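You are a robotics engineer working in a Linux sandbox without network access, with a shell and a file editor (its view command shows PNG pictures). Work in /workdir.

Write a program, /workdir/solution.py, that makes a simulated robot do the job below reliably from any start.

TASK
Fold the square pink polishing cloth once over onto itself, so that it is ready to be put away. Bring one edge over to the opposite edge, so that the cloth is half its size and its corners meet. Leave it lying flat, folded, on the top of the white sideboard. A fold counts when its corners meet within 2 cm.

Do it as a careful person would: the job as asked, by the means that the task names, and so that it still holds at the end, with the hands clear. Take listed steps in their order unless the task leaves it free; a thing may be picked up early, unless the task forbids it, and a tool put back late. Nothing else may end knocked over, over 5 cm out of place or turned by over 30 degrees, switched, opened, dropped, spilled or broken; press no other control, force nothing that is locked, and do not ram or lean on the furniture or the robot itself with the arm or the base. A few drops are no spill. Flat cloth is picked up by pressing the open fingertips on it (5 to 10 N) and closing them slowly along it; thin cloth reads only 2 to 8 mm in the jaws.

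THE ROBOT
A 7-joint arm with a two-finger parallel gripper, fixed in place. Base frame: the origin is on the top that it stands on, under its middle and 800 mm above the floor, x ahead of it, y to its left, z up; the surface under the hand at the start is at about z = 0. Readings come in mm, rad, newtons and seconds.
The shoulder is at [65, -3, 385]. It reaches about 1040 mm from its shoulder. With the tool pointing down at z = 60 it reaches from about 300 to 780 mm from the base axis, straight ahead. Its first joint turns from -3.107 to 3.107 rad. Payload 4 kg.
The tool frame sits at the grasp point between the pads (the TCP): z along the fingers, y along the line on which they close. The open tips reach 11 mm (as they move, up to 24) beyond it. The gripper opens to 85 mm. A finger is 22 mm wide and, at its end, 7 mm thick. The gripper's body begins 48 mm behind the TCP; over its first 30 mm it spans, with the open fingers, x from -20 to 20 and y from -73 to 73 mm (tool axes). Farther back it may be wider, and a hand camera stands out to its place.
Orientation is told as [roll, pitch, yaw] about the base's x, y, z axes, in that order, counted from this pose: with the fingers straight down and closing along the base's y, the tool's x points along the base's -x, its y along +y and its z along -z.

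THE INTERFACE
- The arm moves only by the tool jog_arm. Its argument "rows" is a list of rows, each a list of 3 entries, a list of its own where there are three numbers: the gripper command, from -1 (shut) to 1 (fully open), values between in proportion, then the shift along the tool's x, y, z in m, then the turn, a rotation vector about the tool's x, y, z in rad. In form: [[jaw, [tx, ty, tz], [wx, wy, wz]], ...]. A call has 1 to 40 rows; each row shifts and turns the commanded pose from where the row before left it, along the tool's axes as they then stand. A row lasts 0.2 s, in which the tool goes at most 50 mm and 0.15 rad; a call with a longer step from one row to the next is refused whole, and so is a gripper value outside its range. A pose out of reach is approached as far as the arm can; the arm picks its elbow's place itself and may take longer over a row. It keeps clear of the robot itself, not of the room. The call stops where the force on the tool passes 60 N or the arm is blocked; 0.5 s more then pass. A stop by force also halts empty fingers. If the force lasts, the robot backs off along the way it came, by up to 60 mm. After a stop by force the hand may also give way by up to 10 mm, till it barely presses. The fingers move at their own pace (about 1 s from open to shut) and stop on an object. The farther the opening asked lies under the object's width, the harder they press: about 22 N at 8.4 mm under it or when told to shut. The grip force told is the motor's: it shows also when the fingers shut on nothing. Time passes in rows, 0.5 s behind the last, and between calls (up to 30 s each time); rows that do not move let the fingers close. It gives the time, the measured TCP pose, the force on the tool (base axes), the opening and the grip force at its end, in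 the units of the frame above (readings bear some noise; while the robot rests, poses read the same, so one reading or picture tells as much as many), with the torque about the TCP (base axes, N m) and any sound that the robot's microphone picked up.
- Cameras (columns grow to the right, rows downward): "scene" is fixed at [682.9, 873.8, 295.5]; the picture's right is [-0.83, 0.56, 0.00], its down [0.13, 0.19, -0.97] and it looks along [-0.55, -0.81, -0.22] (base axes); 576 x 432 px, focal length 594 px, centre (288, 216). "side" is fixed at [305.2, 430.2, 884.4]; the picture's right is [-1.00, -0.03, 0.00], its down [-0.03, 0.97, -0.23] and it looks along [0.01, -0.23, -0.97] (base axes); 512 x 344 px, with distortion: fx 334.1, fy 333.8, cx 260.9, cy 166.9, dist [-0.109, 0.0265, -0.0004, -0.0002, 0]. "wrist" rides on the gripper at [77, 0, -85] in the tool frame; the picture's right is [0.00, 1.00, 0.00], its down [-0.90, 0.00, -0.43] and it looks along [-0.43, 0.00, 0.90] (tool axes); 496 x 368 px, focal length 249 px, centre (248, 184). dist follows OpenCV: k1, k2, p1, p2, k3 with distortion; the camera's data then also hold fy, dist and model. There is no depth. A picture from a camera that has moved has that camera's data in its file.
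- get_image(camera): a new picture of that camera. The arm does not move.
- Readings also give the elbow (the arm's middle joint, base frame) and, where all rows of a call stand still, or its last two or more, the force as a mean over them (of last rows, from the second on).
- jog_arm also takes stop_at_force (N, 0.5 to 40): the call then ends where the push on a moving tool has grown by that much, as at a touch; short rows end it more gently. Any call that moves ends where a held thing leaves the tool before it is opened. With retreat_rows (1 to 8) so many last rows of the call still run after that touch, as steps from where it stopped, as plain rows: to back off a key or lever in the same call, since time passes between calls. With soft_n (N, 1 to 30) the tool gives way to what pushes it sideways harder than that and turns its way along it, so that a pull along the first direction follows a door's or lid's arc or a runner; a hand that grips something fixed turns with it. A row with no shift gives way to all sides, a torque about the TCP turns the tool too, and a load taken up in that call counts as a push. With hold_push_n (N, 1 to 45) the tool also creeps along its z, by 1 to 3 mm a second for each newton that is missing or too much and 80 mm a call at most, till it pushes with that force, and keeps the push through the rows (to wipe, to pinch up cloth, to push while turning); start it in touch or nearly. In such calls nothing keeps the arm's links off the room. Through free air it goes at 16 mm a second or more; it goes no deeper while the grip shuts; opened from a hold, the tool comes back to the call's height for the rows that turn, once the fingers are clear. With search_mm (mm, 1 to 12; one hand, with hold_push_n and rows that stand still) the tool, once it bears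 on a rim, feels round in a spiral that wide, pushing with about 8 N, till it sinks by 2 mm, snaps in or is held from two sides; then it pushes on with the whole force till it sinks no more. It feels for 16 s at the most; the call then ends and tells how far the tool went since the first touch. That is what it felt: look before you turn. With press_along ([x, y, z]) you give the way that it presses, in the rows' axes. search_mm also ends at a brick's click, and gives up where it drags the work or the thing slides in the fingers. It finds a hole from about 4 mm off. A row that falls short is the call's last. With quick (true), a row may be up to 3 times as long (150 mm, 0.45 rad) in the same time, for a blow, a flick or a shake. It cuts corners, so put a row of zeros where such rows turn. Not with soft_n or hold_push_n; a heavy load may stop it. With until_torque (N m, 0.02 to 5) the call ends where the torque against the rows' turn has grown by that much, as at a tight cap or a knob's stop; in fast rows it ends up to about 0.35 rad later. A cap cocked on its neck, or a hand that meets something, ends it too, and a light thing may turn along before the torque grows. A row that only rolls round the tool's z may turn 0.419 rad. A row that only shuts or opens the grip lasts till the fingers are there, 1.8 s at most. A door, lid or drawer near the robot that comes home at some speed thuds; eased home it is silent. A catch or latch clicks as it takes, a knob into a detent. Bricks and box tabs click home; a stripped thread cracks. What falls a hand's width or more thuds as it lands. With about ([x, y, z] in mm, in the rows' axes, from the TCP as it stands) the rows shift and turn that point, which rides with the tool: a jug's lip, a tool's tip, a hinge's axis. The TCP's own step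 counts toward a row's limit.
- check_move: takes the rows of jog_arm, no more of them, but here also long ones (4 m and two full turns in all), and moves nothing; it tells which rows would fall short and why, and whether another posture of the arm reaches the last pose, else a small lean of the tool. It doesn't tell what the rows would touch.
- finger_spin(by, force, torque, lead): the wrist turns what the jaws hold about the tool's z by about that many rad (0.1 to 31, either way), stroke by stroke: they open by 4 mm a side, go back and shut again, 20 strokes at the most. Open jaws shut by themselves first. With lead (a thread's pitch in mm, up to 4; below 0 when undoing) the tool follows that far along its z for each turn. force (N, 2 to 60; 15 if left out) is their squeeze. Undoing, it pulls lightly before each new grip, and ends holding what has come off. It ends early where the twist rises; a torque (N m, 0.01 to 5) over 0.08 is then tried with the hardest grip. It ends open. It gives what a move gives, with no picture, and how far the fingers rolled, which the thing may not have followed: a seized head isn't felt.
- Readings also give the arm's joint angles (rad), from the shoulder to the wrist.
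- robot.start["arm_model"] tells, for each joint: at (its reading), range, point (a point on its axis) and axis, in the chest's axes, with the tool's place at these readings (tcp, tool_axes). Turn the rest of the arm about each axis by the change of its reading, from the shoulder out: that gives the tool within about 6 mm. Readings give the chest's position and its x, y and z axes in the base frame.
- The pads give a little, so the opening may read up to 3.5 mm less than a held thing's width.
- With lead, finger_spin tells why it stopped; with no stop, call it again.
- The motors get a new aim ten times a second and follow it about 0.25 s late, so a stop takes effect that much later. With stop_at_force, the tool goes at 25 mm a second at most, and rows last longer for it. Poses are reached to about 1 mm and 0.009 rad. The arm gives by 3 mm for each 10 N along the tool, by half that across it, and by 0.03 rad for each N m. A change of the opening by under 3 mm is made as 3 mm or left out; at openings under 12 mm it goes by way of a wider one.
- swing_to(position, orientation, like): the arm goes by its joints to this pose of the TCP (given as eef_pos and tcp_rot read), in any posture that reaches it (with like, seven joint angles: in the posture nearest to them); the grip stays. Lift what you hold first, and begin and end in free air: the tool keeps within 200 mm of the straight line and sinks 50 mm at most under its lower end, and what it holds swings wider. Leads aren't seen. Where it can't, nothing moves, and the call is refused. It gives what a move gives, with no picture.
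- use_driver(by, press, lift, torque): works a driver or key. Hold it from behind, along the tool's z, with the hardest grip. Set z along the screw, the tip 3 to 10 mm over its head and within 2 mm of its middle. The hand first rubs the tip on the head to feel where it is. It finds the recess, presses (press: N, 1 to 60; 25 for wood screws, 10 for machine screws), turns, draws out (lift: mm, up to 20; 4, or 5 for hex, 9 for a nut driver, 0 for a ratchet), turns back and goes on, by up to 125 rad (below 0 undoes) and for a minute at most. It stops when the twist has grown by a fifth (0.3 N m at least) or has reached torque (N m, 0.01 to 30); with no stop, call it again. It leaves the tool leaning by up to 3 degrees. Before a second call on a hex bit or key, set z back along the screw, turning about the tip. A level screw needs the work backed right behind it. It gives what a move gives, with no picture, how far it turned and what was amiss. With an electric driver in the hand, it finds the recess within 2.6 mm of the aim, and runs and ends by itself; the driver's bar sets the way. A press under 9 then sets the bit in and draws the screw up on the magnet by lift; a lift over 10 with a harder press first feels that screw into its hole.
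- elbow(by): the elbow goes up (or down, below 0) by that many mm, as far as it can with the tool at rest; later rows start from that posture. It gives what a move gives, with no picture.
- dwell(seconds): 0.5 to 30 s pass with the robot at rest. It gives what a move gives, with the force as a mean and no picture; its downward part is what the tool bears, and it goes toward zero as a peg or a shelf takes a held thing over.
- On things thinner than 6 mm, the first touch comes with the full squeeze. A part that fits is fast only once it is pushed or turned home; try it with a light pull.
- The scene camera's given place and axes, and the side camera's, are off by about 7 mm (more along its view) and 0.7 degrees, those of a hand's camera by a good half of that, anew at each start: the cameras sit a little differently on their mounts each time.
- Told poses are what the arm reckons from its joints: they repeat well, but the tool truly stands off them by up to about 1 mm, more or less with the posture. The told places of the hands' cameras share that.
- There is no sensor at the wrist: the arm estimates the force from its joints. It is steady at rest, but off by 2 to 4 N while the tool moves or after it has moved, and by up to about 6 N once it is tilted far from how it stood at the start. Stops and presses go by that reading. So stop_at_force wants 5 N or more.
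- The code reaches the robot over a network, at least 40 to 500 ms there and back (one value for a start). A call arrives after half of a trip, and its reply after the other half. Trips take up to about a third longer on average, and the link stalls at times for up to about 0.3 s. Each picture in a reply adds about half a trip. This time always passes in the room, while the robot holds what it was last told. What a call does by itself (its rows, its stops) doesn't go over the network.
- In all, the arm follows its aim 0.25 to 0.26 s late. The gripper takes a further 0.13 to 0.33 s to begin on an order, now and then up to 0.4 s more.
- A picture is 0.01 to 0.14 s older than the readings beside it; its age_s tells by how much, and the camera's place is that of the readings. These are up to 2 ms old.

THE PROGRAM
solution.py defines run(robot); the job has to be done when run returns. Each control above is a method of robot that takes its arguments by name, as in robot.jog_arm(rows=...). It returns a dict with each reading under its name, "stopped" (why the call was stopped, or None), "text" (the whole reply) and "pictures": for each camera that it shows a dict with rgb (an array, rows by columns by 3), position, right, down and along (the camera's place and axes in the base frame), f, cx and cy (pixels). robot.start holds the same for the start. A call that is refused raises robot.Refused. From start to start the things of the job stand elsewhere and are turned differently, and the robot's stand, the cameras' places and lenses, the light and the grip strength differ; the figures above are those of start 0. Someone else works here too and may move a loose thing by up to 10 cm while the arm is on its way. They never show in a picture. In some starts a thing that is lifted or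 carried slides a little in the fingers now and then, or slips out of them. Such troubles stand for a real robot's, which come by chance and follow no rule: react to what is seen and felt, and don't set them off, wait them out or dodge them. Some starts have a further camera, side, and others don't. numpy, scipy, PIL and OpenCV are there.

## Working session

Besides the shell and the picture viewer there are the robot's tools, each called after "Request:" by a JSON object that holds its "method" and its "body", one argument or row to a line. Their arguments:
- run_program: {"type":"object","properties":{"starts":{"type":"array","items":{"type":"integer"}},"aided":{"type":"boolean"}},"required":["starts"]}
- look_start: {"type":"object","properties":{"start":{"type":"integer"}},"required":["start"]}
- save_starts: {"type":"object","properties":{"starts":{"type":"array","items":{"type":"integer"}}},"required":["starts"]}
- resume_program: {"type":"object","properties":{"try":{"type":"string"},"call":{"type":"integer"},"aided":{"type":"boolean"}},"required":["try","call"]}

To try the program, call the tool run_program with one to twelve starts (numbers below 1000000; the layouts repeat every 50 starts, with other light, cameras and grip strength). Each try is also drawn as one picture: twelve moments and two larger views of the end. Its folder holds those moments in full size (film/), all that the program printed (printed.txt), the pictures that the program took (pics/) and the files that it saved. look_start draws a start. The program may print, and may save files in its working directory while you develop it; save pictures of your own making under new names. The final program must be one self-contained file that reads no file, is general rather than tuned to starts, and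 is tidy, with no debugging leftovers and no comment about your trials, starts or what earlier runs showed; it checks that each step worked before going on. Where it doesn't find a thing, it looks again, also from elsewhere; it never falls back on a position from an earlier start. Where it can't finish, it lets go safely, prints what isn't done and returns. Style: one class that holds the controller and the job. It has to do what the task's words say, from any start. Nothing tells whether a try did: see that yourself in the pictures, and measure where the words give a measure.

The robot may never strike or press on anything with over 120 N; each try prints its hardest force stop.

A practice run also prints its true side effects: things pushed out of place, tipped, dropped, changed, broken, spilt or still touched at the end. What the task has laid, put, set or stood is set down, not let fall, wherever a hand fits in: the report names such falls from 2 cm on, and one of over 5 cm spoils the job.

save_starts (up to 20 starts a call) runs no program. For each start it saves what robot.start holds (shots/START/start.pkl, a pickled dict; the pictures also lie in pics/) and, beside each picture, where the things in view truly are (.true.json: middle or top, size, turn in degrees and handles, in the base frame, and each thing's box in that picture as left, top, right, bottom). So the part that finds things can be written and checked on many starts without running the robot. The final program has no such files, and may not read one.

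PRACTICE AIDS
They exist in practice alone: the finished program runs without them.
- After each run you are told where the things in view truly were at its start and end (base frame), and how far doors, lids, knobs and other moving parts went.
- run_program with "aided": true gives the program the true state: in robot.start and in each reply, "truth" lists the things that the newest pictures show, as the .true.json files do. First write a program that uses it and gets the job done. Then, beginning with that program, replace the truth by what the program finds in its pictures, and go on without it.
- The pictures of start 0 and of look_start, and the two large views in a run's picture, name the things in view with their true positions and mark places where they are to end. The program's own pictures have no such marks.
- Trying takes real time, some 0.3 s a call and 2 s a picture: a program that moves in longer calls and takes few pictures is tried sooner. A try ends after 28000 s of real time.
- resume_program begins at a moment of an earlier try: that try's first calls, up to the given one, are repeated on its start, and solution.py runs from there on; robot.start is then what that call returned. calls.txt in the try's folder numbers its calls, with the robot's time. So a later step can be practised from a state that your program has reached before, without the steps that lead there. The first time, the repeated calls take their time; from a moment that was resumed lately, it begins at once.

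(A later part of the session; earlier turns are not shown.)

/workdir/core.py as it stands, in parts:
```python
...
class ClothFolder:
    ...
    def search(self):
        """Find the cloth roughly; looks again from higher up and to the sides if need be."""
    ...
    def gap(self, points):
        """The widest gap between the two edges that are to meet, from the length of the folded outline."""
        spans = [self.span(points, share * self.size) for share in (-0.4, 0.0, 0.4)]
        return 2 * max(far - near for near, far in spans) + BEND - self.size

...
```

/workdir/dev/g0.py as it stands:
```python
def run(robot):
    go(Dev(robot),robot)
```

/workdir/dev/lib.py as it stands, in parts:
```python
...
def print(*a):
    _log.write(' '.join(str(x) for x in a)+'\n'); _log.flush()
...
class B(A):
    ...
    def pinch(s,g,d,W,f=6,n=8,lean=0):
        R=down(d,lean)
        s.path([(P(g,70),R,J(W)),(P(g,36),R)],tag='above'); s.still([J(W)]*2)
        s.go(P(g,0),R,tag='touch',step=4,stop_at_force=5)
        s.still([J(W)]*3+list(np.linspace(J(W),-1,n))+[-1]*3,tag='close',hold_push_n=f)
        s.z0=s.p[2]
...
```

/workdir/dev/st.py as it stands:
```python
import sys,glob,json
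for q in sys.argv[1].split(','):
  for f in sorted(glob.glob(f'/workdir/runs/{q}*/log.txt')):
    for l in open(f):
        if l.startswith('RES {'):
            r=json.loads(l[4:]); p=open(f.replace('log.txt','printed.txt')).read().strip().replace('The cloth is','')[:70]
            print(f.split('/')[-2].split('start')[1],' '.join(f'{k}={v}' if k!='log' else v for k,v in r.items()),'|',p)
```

View /workdir/pics/m27.png

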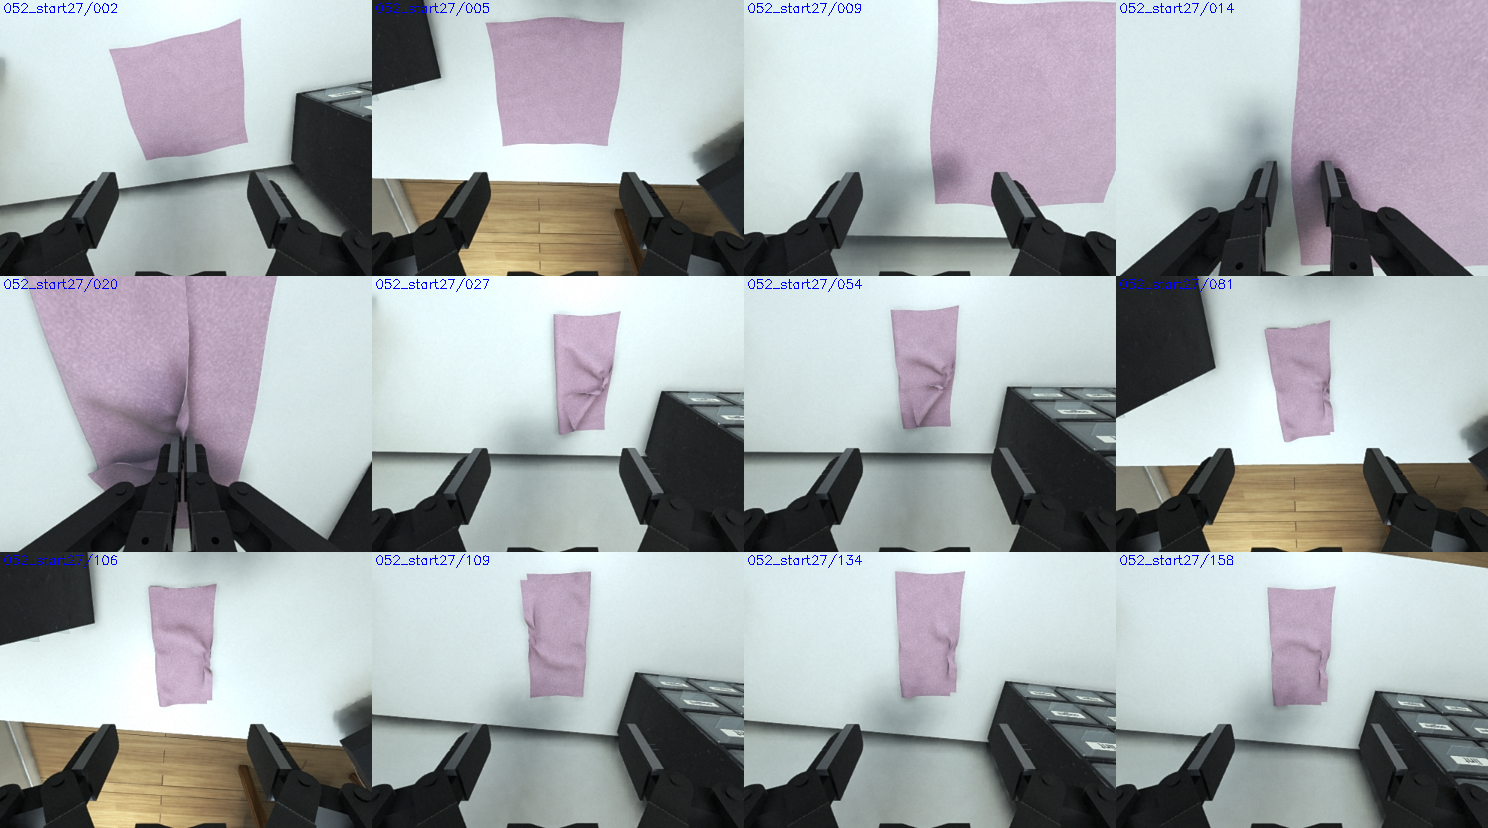

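View /workdir/pics/m30.png

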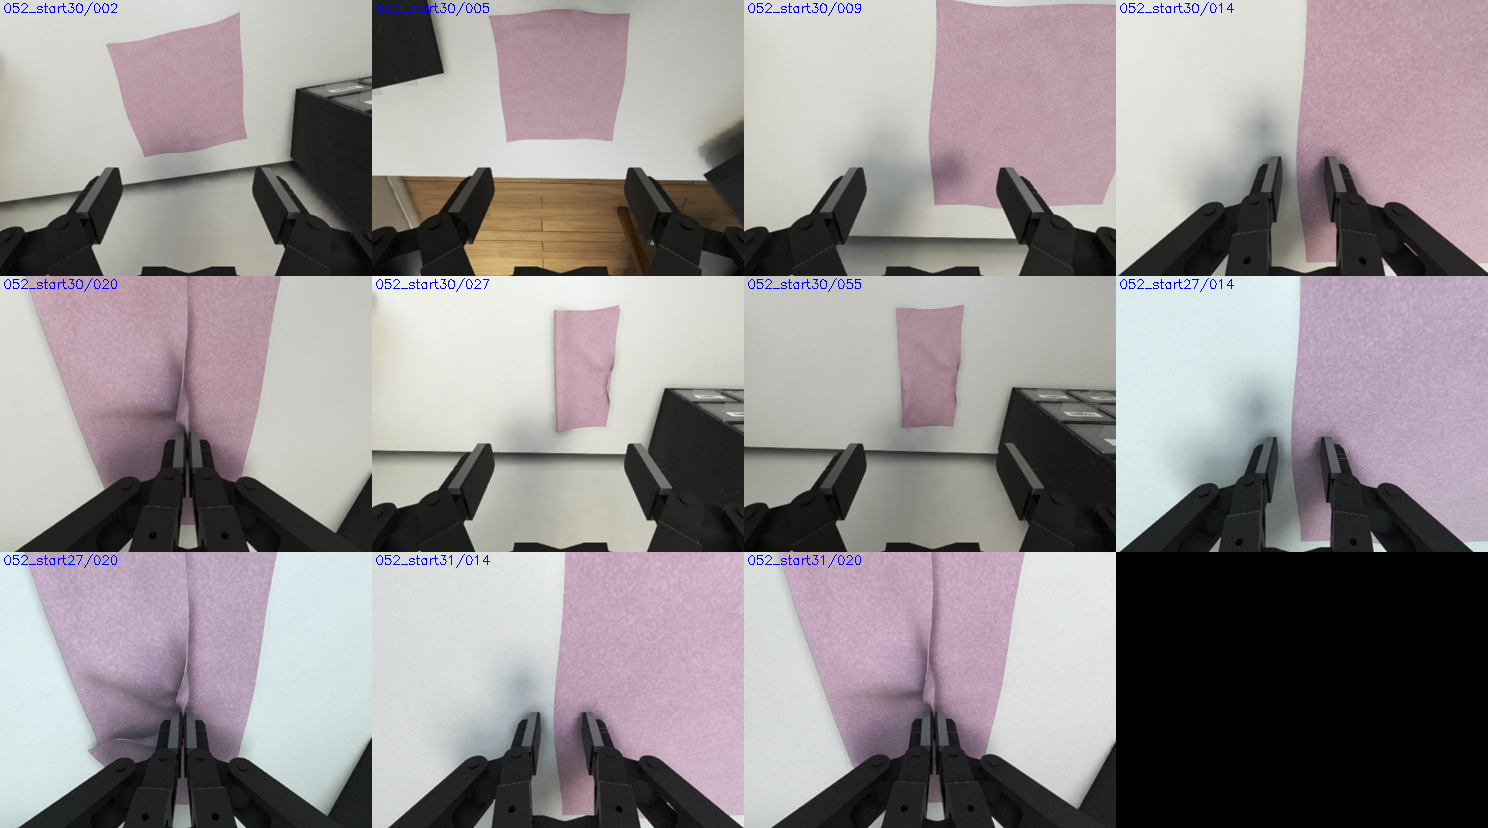

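```bash
cd /workdir && cp core.py final_v1.py && cat core.py dev/tail.py dev/g0.py > solution.py; python3 dev/st.py 03,04 | grep -o '^[0-9]* \|pinch[0-9.-]*/[0-9.-]*\| sh[0-9./]*' | tr '\n' ' ' | sed 's/ \([0-9]\+\)  /\n\1 /g' | cut -c1-80 | tail -70 | column -c 200
```

```text
bash: column: command not found
```

Request:
{"method": "run_program", "body": {
  "starts": [27],
  "aided": true
}}

```text
start 27: the program ran to its end; ended at 91 s after 42 calls; force stops 0; side effects: none; picture: runs/053_start27/film.png
truly, at the start (base frame, mm): polishing cloth middle [439.0, 309.0, 1.0], its own corners [[431.0, 484.0, 1.0], [268.0, 309.0, 1.0], [443.0, 143.0, 1.0], [606.0, 317.0, 1.0]], 100% lying open; sideboard top top [406.0, 301.0, 0.0], turned -135.0 degrees
truly, at the end (base frame, mm): polishing cloth middle [472.0, 342.0, 2.0], its own corners [[425.0, 473.0, 1.0], [429.0, 470.0, 3.0], [595.0, 300.0, 4.0], [593.0, 299.0, 1.0]], 51% lying open; sideboard top top [406.0, 301.0, 0.0], turned -135.0 degrees; top right findings cabinet drawer middle [700.0, 438.0, 248.0], slid to 0.0 (shut 0.0, open 125.0); second right findings cabinet drawer middle [700.0, 438.0, 175.0], slid to 0.0 (shut 0.0, open 125.0); third right findings cabinet drawer middle [700.0, 438.0, 102.0], slid to 0.0 (shut 0.0, open 125.0); bottom right findings cabinet drawer middle [700.0, 438.0, 29.0], slid to 0.0 (shut 0.0, open 125.0); third third findings cabinet drawer middle [768.0, 507.0, 102.0], slid to 0.0 (shut 0.0, open 125.0); bottom third findings cabinet drawer middle [768.0, 507.0, 29.0], slid to 0.0 (shut 0.0, open 125.0)
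truly, parts that move: bottom right findings cabinet drawer slides from 0 (shut) to 125 (open) mm: 0 at the start, 0 to 0 on the way, 0 at the end; third right findings cabinet drawer slides from 0 (shut) to 125 (open) mm: 0 at the start, 0 to 0 on the way, 0 at the end; top sideboard drawer slides from 0 (shut) to 308 (open) mm: 0 at the start, 0 to 0 on the way, 0 at the end; middle sideboard drawer slides from 0 (shut) to 308 (open) mm: 0 at the start, 0 to 0 on the way, 0 at the end; second right findings cabinet drawer slides from 0 (shut) to 125 (open) mm: 0 at the start, 0 to 0 on the way, 0 at the end; bottom third findings cabinet drawer slides from 0 (shut) to 125 (open) mm: 0 at the start, 0 to 0 on the way, 0 at the end; top right findings cabinet drawer slides from 0 (shut) to 125 (open) mm: 0 at the start, 0 to 0 on the way, 0 at the end; third third findings cabinet drawer slides from 0 (shut) to 125 (open) mm: 0 at the start, 0 to 0 on the way, 0 at the end
The cloth is folded and lies flat.
```

```bash
cd /workdir && cp core.py solution.py; python3 dev/st.py 053; sed -n 1,40p runs/053_start27/log.txt | cut -c1-170; python3 - <<'E'
import json,glob,numpy as np
for r in ['052_start27','053_start27']:
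    for f in sorted(glob.glob(f'/workdir/runs/{r}/pics/0[012]*wrist.json')):
        p=json.load(open(f)); print(r,f[-14:],np.round(p['position'],1),np.round(p['right'],3))
E
paste <(head -22 runs/052_start27/calls.txt) <(head -22 runs/053_start27/calls.txt)
```

```text
27 ev=-173 t=90.5 pinch21.2/-11.1 w1.7 gap-4[[0,-1],[2,-6]]z15 sh0.03/0.04 ask10 gap3[[2,-1],[1,-5]]z11 |  folded and lies flat.
  swing_to t 2.8 [426.3, 323.1, 290.0] [0.002, -0.002, -0.953] w 85.3 ev -66 
  pic wrist [[431, 484, 1], [268, 309, 1], [443, 143, 1], [606, 317, 1]] 2.0 1.0
STATE [[436.4, 310.5], [0.692, 0.7219], null]
  swing_to t 12.4 [436.4, 310.6, 290.0] [0.0, 0.002, 2.379] w 85.3 ev -64 
  pic wrist [[431, 484, 1], [268, 309, 1], [443, 143, 1], [606, 317, 1]] 2.0 1.0
  swing_to t 22.9 [436.6, 310.8, 289.8] [0.002, 0.0, -0.768] w 85.3 ev -77 
  jog_arm t 25.2 [349.5, 219.0, 114.8] [-0.003, 0.0, -0.757] w 85.3 ev -92 
  pic wrist [[431, 484, 1], [268, 309, 1], [443, 143, 1], [606, 317, 1]] 2.0 1.0
calib True [2.1908, -1.8017, -2.6685, -0.0013, 0.0012, 0.0013]
  jog_arm t 27.3 [363.4, 217.1, 68.9] [-0.002, -0.002, -0.768] w 29.6 ev -104 
  jog_arm t 28.7 [363.1, 217.3, 36.9] [0.004, 0.003, -0.768] w 29.6 ev -108 
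  jog_arm t 30.5 [362.6, 217.4, 24.7] [0.005, 0.003, -0.768] w 29.6 ev -109 stopped in row 5: the force on the tool changed by as much as was aske
  pic wrist [[431, 484, 1], [268, 309, 1], [443, 143, 1], [606, 317, 1]] 2.0 1.0
EV pinch21.2/-11.1
  jog_arm t 35.8 [363.9, 218.1, 25.0] [0.009, 0.0, -0.763] w 1.7 ev -107 
EV w1.7
  jog_arm t 38.9 [410.0, 267.6, 28.4] [-0.707, 0.0, -0.765] w 1.7 ev -87 
  jog_arm t 42.6 [473.5, 349.4, 47.3] [0.002, 0.004, -0.763] w 1.7 ev -90 
  pic wrist [[421, 474, 1], [384, 434, 3], [567, 307, 4], [597, 309, 1]] 31.0 0.58
  jog_arm t 45.3 [513.5, 372.9, 30.0] [0.002, -0.003, -0.763] w 1.7 ev -96 
  jog_arm t 47.3 [513.5, 373.4, 30.8] [0.002, -0.005, -0.763] w 29.6 ev -96 
  jog_arm t 48.6 [513.5, 373.8, 74.9] [0.003, 0.003, -0.763] w 29.6 ev -98 
  jog_arm t 50.3 [513.1, 373.8, 74.4] [0.0, 0.002, -0.762] w 85.3 ev -97 
  swing_to t 52.5 [424.4, 325.4, 290.3] [0.0, 0.002, -0.762] w 85.3 ev -68 
  pic wrist [[421, 474, 1], [427, 471, 3], [598, 308, 4], [597, 309, 1]] 15.0 0.5
STATE [[474.7, 346.7], [0.6816, 0.7318], 238.16334316084965]
EV gap-4[[0,-1],[2,-6]]z15
  jog_arm t 56.1 [515.4, 371.6, 43.3] [0.0, -0.003, -0.749] w 0.0 ev -93 
  jog_arm t 58.4 [515.7, 371.8, 26.2] [0.0, -0.003, -0.749] w 0.0 ev -94 stopped in row 7: the force on the tool changed by as much as was aske
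  jog_arm t 59.7 [515.6, 370.4, 56.4] [-0.002, 0.005, -0.758] w 0.0 ev -97 
  jog_arm t 61.7 [437.8, 306.5, 41.7] [0.002, -0.003, -0.742] w 0.0 ev -95 
  jog_arm t 63.7 [436.9, 306.3, 25.6] [0.0, -0.004, -0.751] w 0.0 ev -95 stopped in row 6: the force on the tool changed by as much as was aske
  jog_arm t 65.0 [437.1, 305.8, 56.3] [-0.002, 0.005, -0.751] w 0.0 ev -99 
  jog_arm t 66.5 [473.6, 272.9, 42.7] [0.002, -0.002, -0.75] w 0.0 ev -133 
  jog_arm t 68.7 [474.6, 273.0, 25.3] [0.002, -0.004, -0.75] w 0.0 ev -135 stopped in row 7: the force on the tool changed by as much as was aske
  jog_arm t 70.0 [474.0, 272.4, 56.7] [-0.002, 0.005, -0.75] w 0.0 ev -137 
  jog_arm t 71.5 [510.7, 238.0, 41.7] [0.0, -0.002, -0.75] w 0.0 ev -172 
  jog_arm t 73.6 [511.0, 239.1, 25.9] [0.0, -0.003, -0.75] w 0.0 ev -173 stopped in row 6: the force on the tool changed by as much as was aske
  jog_arm t 74.9 [509.5, 238.5, 56.1] [0.0, 0.006, -0.749] w 0.0 ev -173 
  jog_arm t 77.1 [401.6, 341.0, 42.3] [0.003, -0.004, -0.749] w 0.0 ev -65 
052_start27 000_wrist.json [ 57.3 516.8 331.3] [-0.001  1.     0.001]
052_start27 002_wrist.json [382.6 385.7 375.1] [0.816 0.578 0.001]
052_start27 005_wrist.json [492.7 257.5 375.1] [-0.687 -0.727 -0.   ]
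052_start27 009_wrist.json [294.7 272.8 199.5] [ 0.691  0.723 -0.001]
052_start27 014_wrist.json [308.5 270.6 109.7] [0.692 0.722 0.003]
052_start27 020_wrist.json [418.6 404.1 131.4] [ 0.691  0.723 -0.005]
052_start27 027_wrist.json [369.8 379.  375.1] [ 0.691  0.723 -0.003]
053_start27 000_wrist.json [ 57.3 516.8 331.3] [-0.001  1.     0.001]
053_start27 002_wrist.json [381.8 385.8 374.8] [0.814 0.581 0.001]
053_start27 005_wrist.json [492.3 257.3 375.2] [-0.69  -0.724 -0.   ]
053_start27 009_wrist.json [294.5 271.7 199.8] [ 0.687  0.727 -0.004]
053_start27 014_wrist.json [307.9 270.4 109.8] [0.694 0.72  0.004]
053_start27 020_wrist.json [418.6 402.6 132.9] [0.691 0.723 0.   ]
053_start27 027_wrist.json [370.  378.5 375. ] [ 0.691  0.723 -0.001]
1 2.7 s swing_to	1 2.8 s swing_to
2 2.9 s get_image	2 3.0 s get_image
3 12.3 s swing_to	3 12.4 s swing_to
4 12.6 s get_image	4 12.7 s get_image
5 22.9 s swing_to	5 22.9 s swing_to
6 25.2 s jog_arm	6 25.2 s jog_arm
7 25.4 s get_image	7 25.4 s get_image
8 27.3 s jog_arm	8 27.3 s jog_arm
9 28.6 s jog_arm	9 28.7 s jog_arm
10 30.4 s jog_arm	10 30.5 s jog_arm
11 30.6 s get_image	11 30.7 s get_image
12 35.6 s jog_arm	12 35.8 s jog_arm
13 38.7 s jog_arm	13 38.9 s jog_arm
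14 42.5 s jog_arm	14 42.6 s jog_arm
15 42.8 s get_image	15 42.9 s get_image
16 45.3 s jog_arm	16 45.3 s jog_arm
17 47.2 s jog_arm	17 47.3 s jog_arm
18 48.5 s jog_arm	18 48.6 s jog_arm
19 50.2 s jog_arm	19 50.3 s jog_arm
20 52.5 s swing_to	20 52.5 s swing_to
21 52.7 s get_image	21 52.7 s get_image
22 56.1 s jog_arm	22 56.1 s jog_arm
```

```bash
cd /workdir && python3 - <<'E'
import glob,re,json
rows=[]
for f in sorted(glob.glob('runs/0[3-5]*/log.txt')):
    t=open(f).read()
    m=re.search(r'EV pinch([\d.-]+)/([\d.-]+)',t)
    if not m: continue
    slip='EV slip' in t
    g=re.search(r'EV gap[\d-]+(\[\[.*\]\])z(\d+)',t)
    w=re.search(r'EV w([\d.]+)',t)
    if g and not slip: rows.append((float(m[1]),float(m[2]),w[1] if w else '',g[1],g[2],f[5:-8]))
for r in sorted(rows): print(*r)
E
ls dev
```

```text
-51.3 14.1 2.1 [[-238,-4],[-238,-5]] 2 047_start203
-42.1 4.2 1.5 [[-239,-4],[-239,-4]] 2 048_start302
-22.8 -87.1 1.5 [[-239,-2],[-239,-2]] 2 048_start253
-5.9 31.0 2.1 [[-240,-4],[-240,-4]] 2 047_start253
19.8 -10.6 1.6 [[2,2],[-1,-4]] 14 041_start252
20.2 -12.6 1.9 [[6,4],[-2,-1]] 14 048_start206
20.8 -10.0 2.0 [[3,1],[-1,-5]] 14 047_start202
20.9 -19.1 1.6 [[2,3],[-37,-9]] 29 045_start203
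20.9 -11.5 1.6 [[3,1],[2,-5]] 14 048_start202
21.0 -17.7 2.1 [[2,2],[-25,-6]] 27 045_start302
21.0 -9.2 2.2 [[2,1],[0,-4]] 14 040_start159
21.0 -8.5 2.0 [[-81,45],[0,-4]] 21 045_start210
21.2 -11.1 1.7 [[0,-1],[2,-6]] 15 053_start27
21.3 -12.1 1.9 [[4,3],[0,-3]] 14 050_start256
21.6 -12.5 1.9 [[2,2],[-1,-4]] 14 047_start206
21.6 -8.3 1.9 [[-82,44],[4,-6]] 21 045_start206
21.8 -10.7 1.6 [[1,-1],[4,-7]] 15 048_start200
21.9 -8.5 2.1 [[-80,46],[4,-6]] 21 045_start253
22.2 -11.4 2.0 [[4,4],[-4,-2]] 14 040_start152
22.3 -10.8 2.3 [[3,1],[1,-5]] 14 040_start150
22.5 5.5 2.0 [[1,0],[-2,-6]] 18 045_start202
22.7 -11.2 2.0 [[1,1],[2,-5]] 15 047_start200
22.7 -9.4 2.0 [[1,-1],[3,-6]] 15 040_start156
23.4 2.4 1.6 [[-1,-1],[5,-9]] 15 049_start203
23.5 8.1 1.6 [[2,-1],[-80,-49]] 18 049_start206
24.1 -8.4 3.3 [[2,2],[-1,-4]] 15 040_start153
26.5 -106.2 1.5 [[-239,-5],[-238,-5]] 2 047_start302
26.7 2.5 1.7 [[4,1],[4,-7]] 14 049_start256
27.3 1.5 2.1 [[5,-3],[-83,-62]] 17 049_start253
29.2 4.3 1.5 [[-104,73],[-74,-72]] 19 049_start356
98.2 57.8 1.6 [[-238,-3],[-239,-3]] 2 048_start203
an.py
an2.py
ask.py
core_old.py
e1.py
e10.py
e11.py
e12.py
e13.py
e14.py
e15.py
e16.py
e17.py
e18.py
e19.py
e2.py
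e20.py
e3.py
e4.py
e5.py
e6.py
e7.py
e8.py
e9.py
f1.py
f2.py
f3.py
f4.py
f5.py
f6.py
g0.py
g1.py
g2.py
g3.py
g4.py
g5.py
lib.py
mont.py
mont2.py
ms.py
mw.py
rect.py
rs.py
st.py
t1.py
t2.py
t3.py
t5.py
t6.py
tail.py
```

```bash
cd /workdir && cat dev/g2.py dev/g3.py; echo ----; cat dev/f5.py | head -60; ls runs | sed 's/_start.*//' | uniq -c | tr '\n' ' '
```

```text
def run(robot):
    d=restore(robot)
    def f():
        _,points=d.overview(FOLDED_Z); d.gap(points)
        near,far=d.span(points,PINCH_ASIDE)
        lip=near+d.size-BEND-(far-near)
        spot=d.middle+(lip-BACK)*d.forward+PINCH_ASIDE*d.left
        d.move(d.pose(spot,45,LEAN),opening=OPEN)
        d.move(d.pose(spot,H,LEAN),step=8); d.picture()
        d.work_jaws([0.0]*3); d.picture()
        d.carry(spot,[(8,0,12,20),(25,0,14,35)]); d.picture()
        d.lay_over(spot,far-lip+BACK,[(50,2,16,35),(90,8,20,20)]); d.let_go()
        _,points=d.overview(FOLDED_Z); d.gap(points)
    go(d,robot,f)
class D2(Dev):
    k=1.0
    def carry(self,spot,w): super().carry(spot,[(a,s*self.k,h,l) for a,s,h,l in w])
def run(robot):
    global PINCH_ASIDE,BITE
    d=D2(robot); r=seeded(robot); PINCH_ASIDE=float(r.uniform(0,8)); BITE=float(r.uniform(22,27)); go(d,robot)
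----
def run(robot):
    d=restore(robot,False); g,u=d.g,d.u; v=left_of(u); W=lambda s,l=0:g+u*s+v*l
    far=d.edge_along(d.visible_edge(),g,u,(-10,10),1); log('far',far); show(d,'before')
    d.move(d.pose(W(far-10),45,u),opening=40); d.move(d.pose(W(far-10),HG,u),step=8)
    d.work_jaws([40]*2+list(np.linspace(40,0,8))+[0]*3); show(d,'grip w %.1f'%d.reading['width'])
    for way in WAY(far):
        d.carry(g,u,way); show(d,str(np.round(way).tolist()))
    d.work_jaws([30]*3); d.rise(40); d.move(d.pose(W(165,20),170,u)); show(d,'free')
    d.move(d.pose(g+u*20,30,u,-25))
      1 002       1 003       1 004       1 005       3 006       1 007       3 008       4 009       4 010       1 011      12 012       1 013       1 014       6 015      12 016       6 017       4 018       4 019      12 020       4 021       8 022       8 023       8 024       8 025      12 026       1 027       1 028       1 029       1 030       1 031       1 032       1 033       1 034      12 035       1 036       1 037       1 038       1 039       5 040      10 041       1 042       1 043       8 044       7 045       5 046       7 047       7 048       5 049       1 050       6 051      12 052       1 053 
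```

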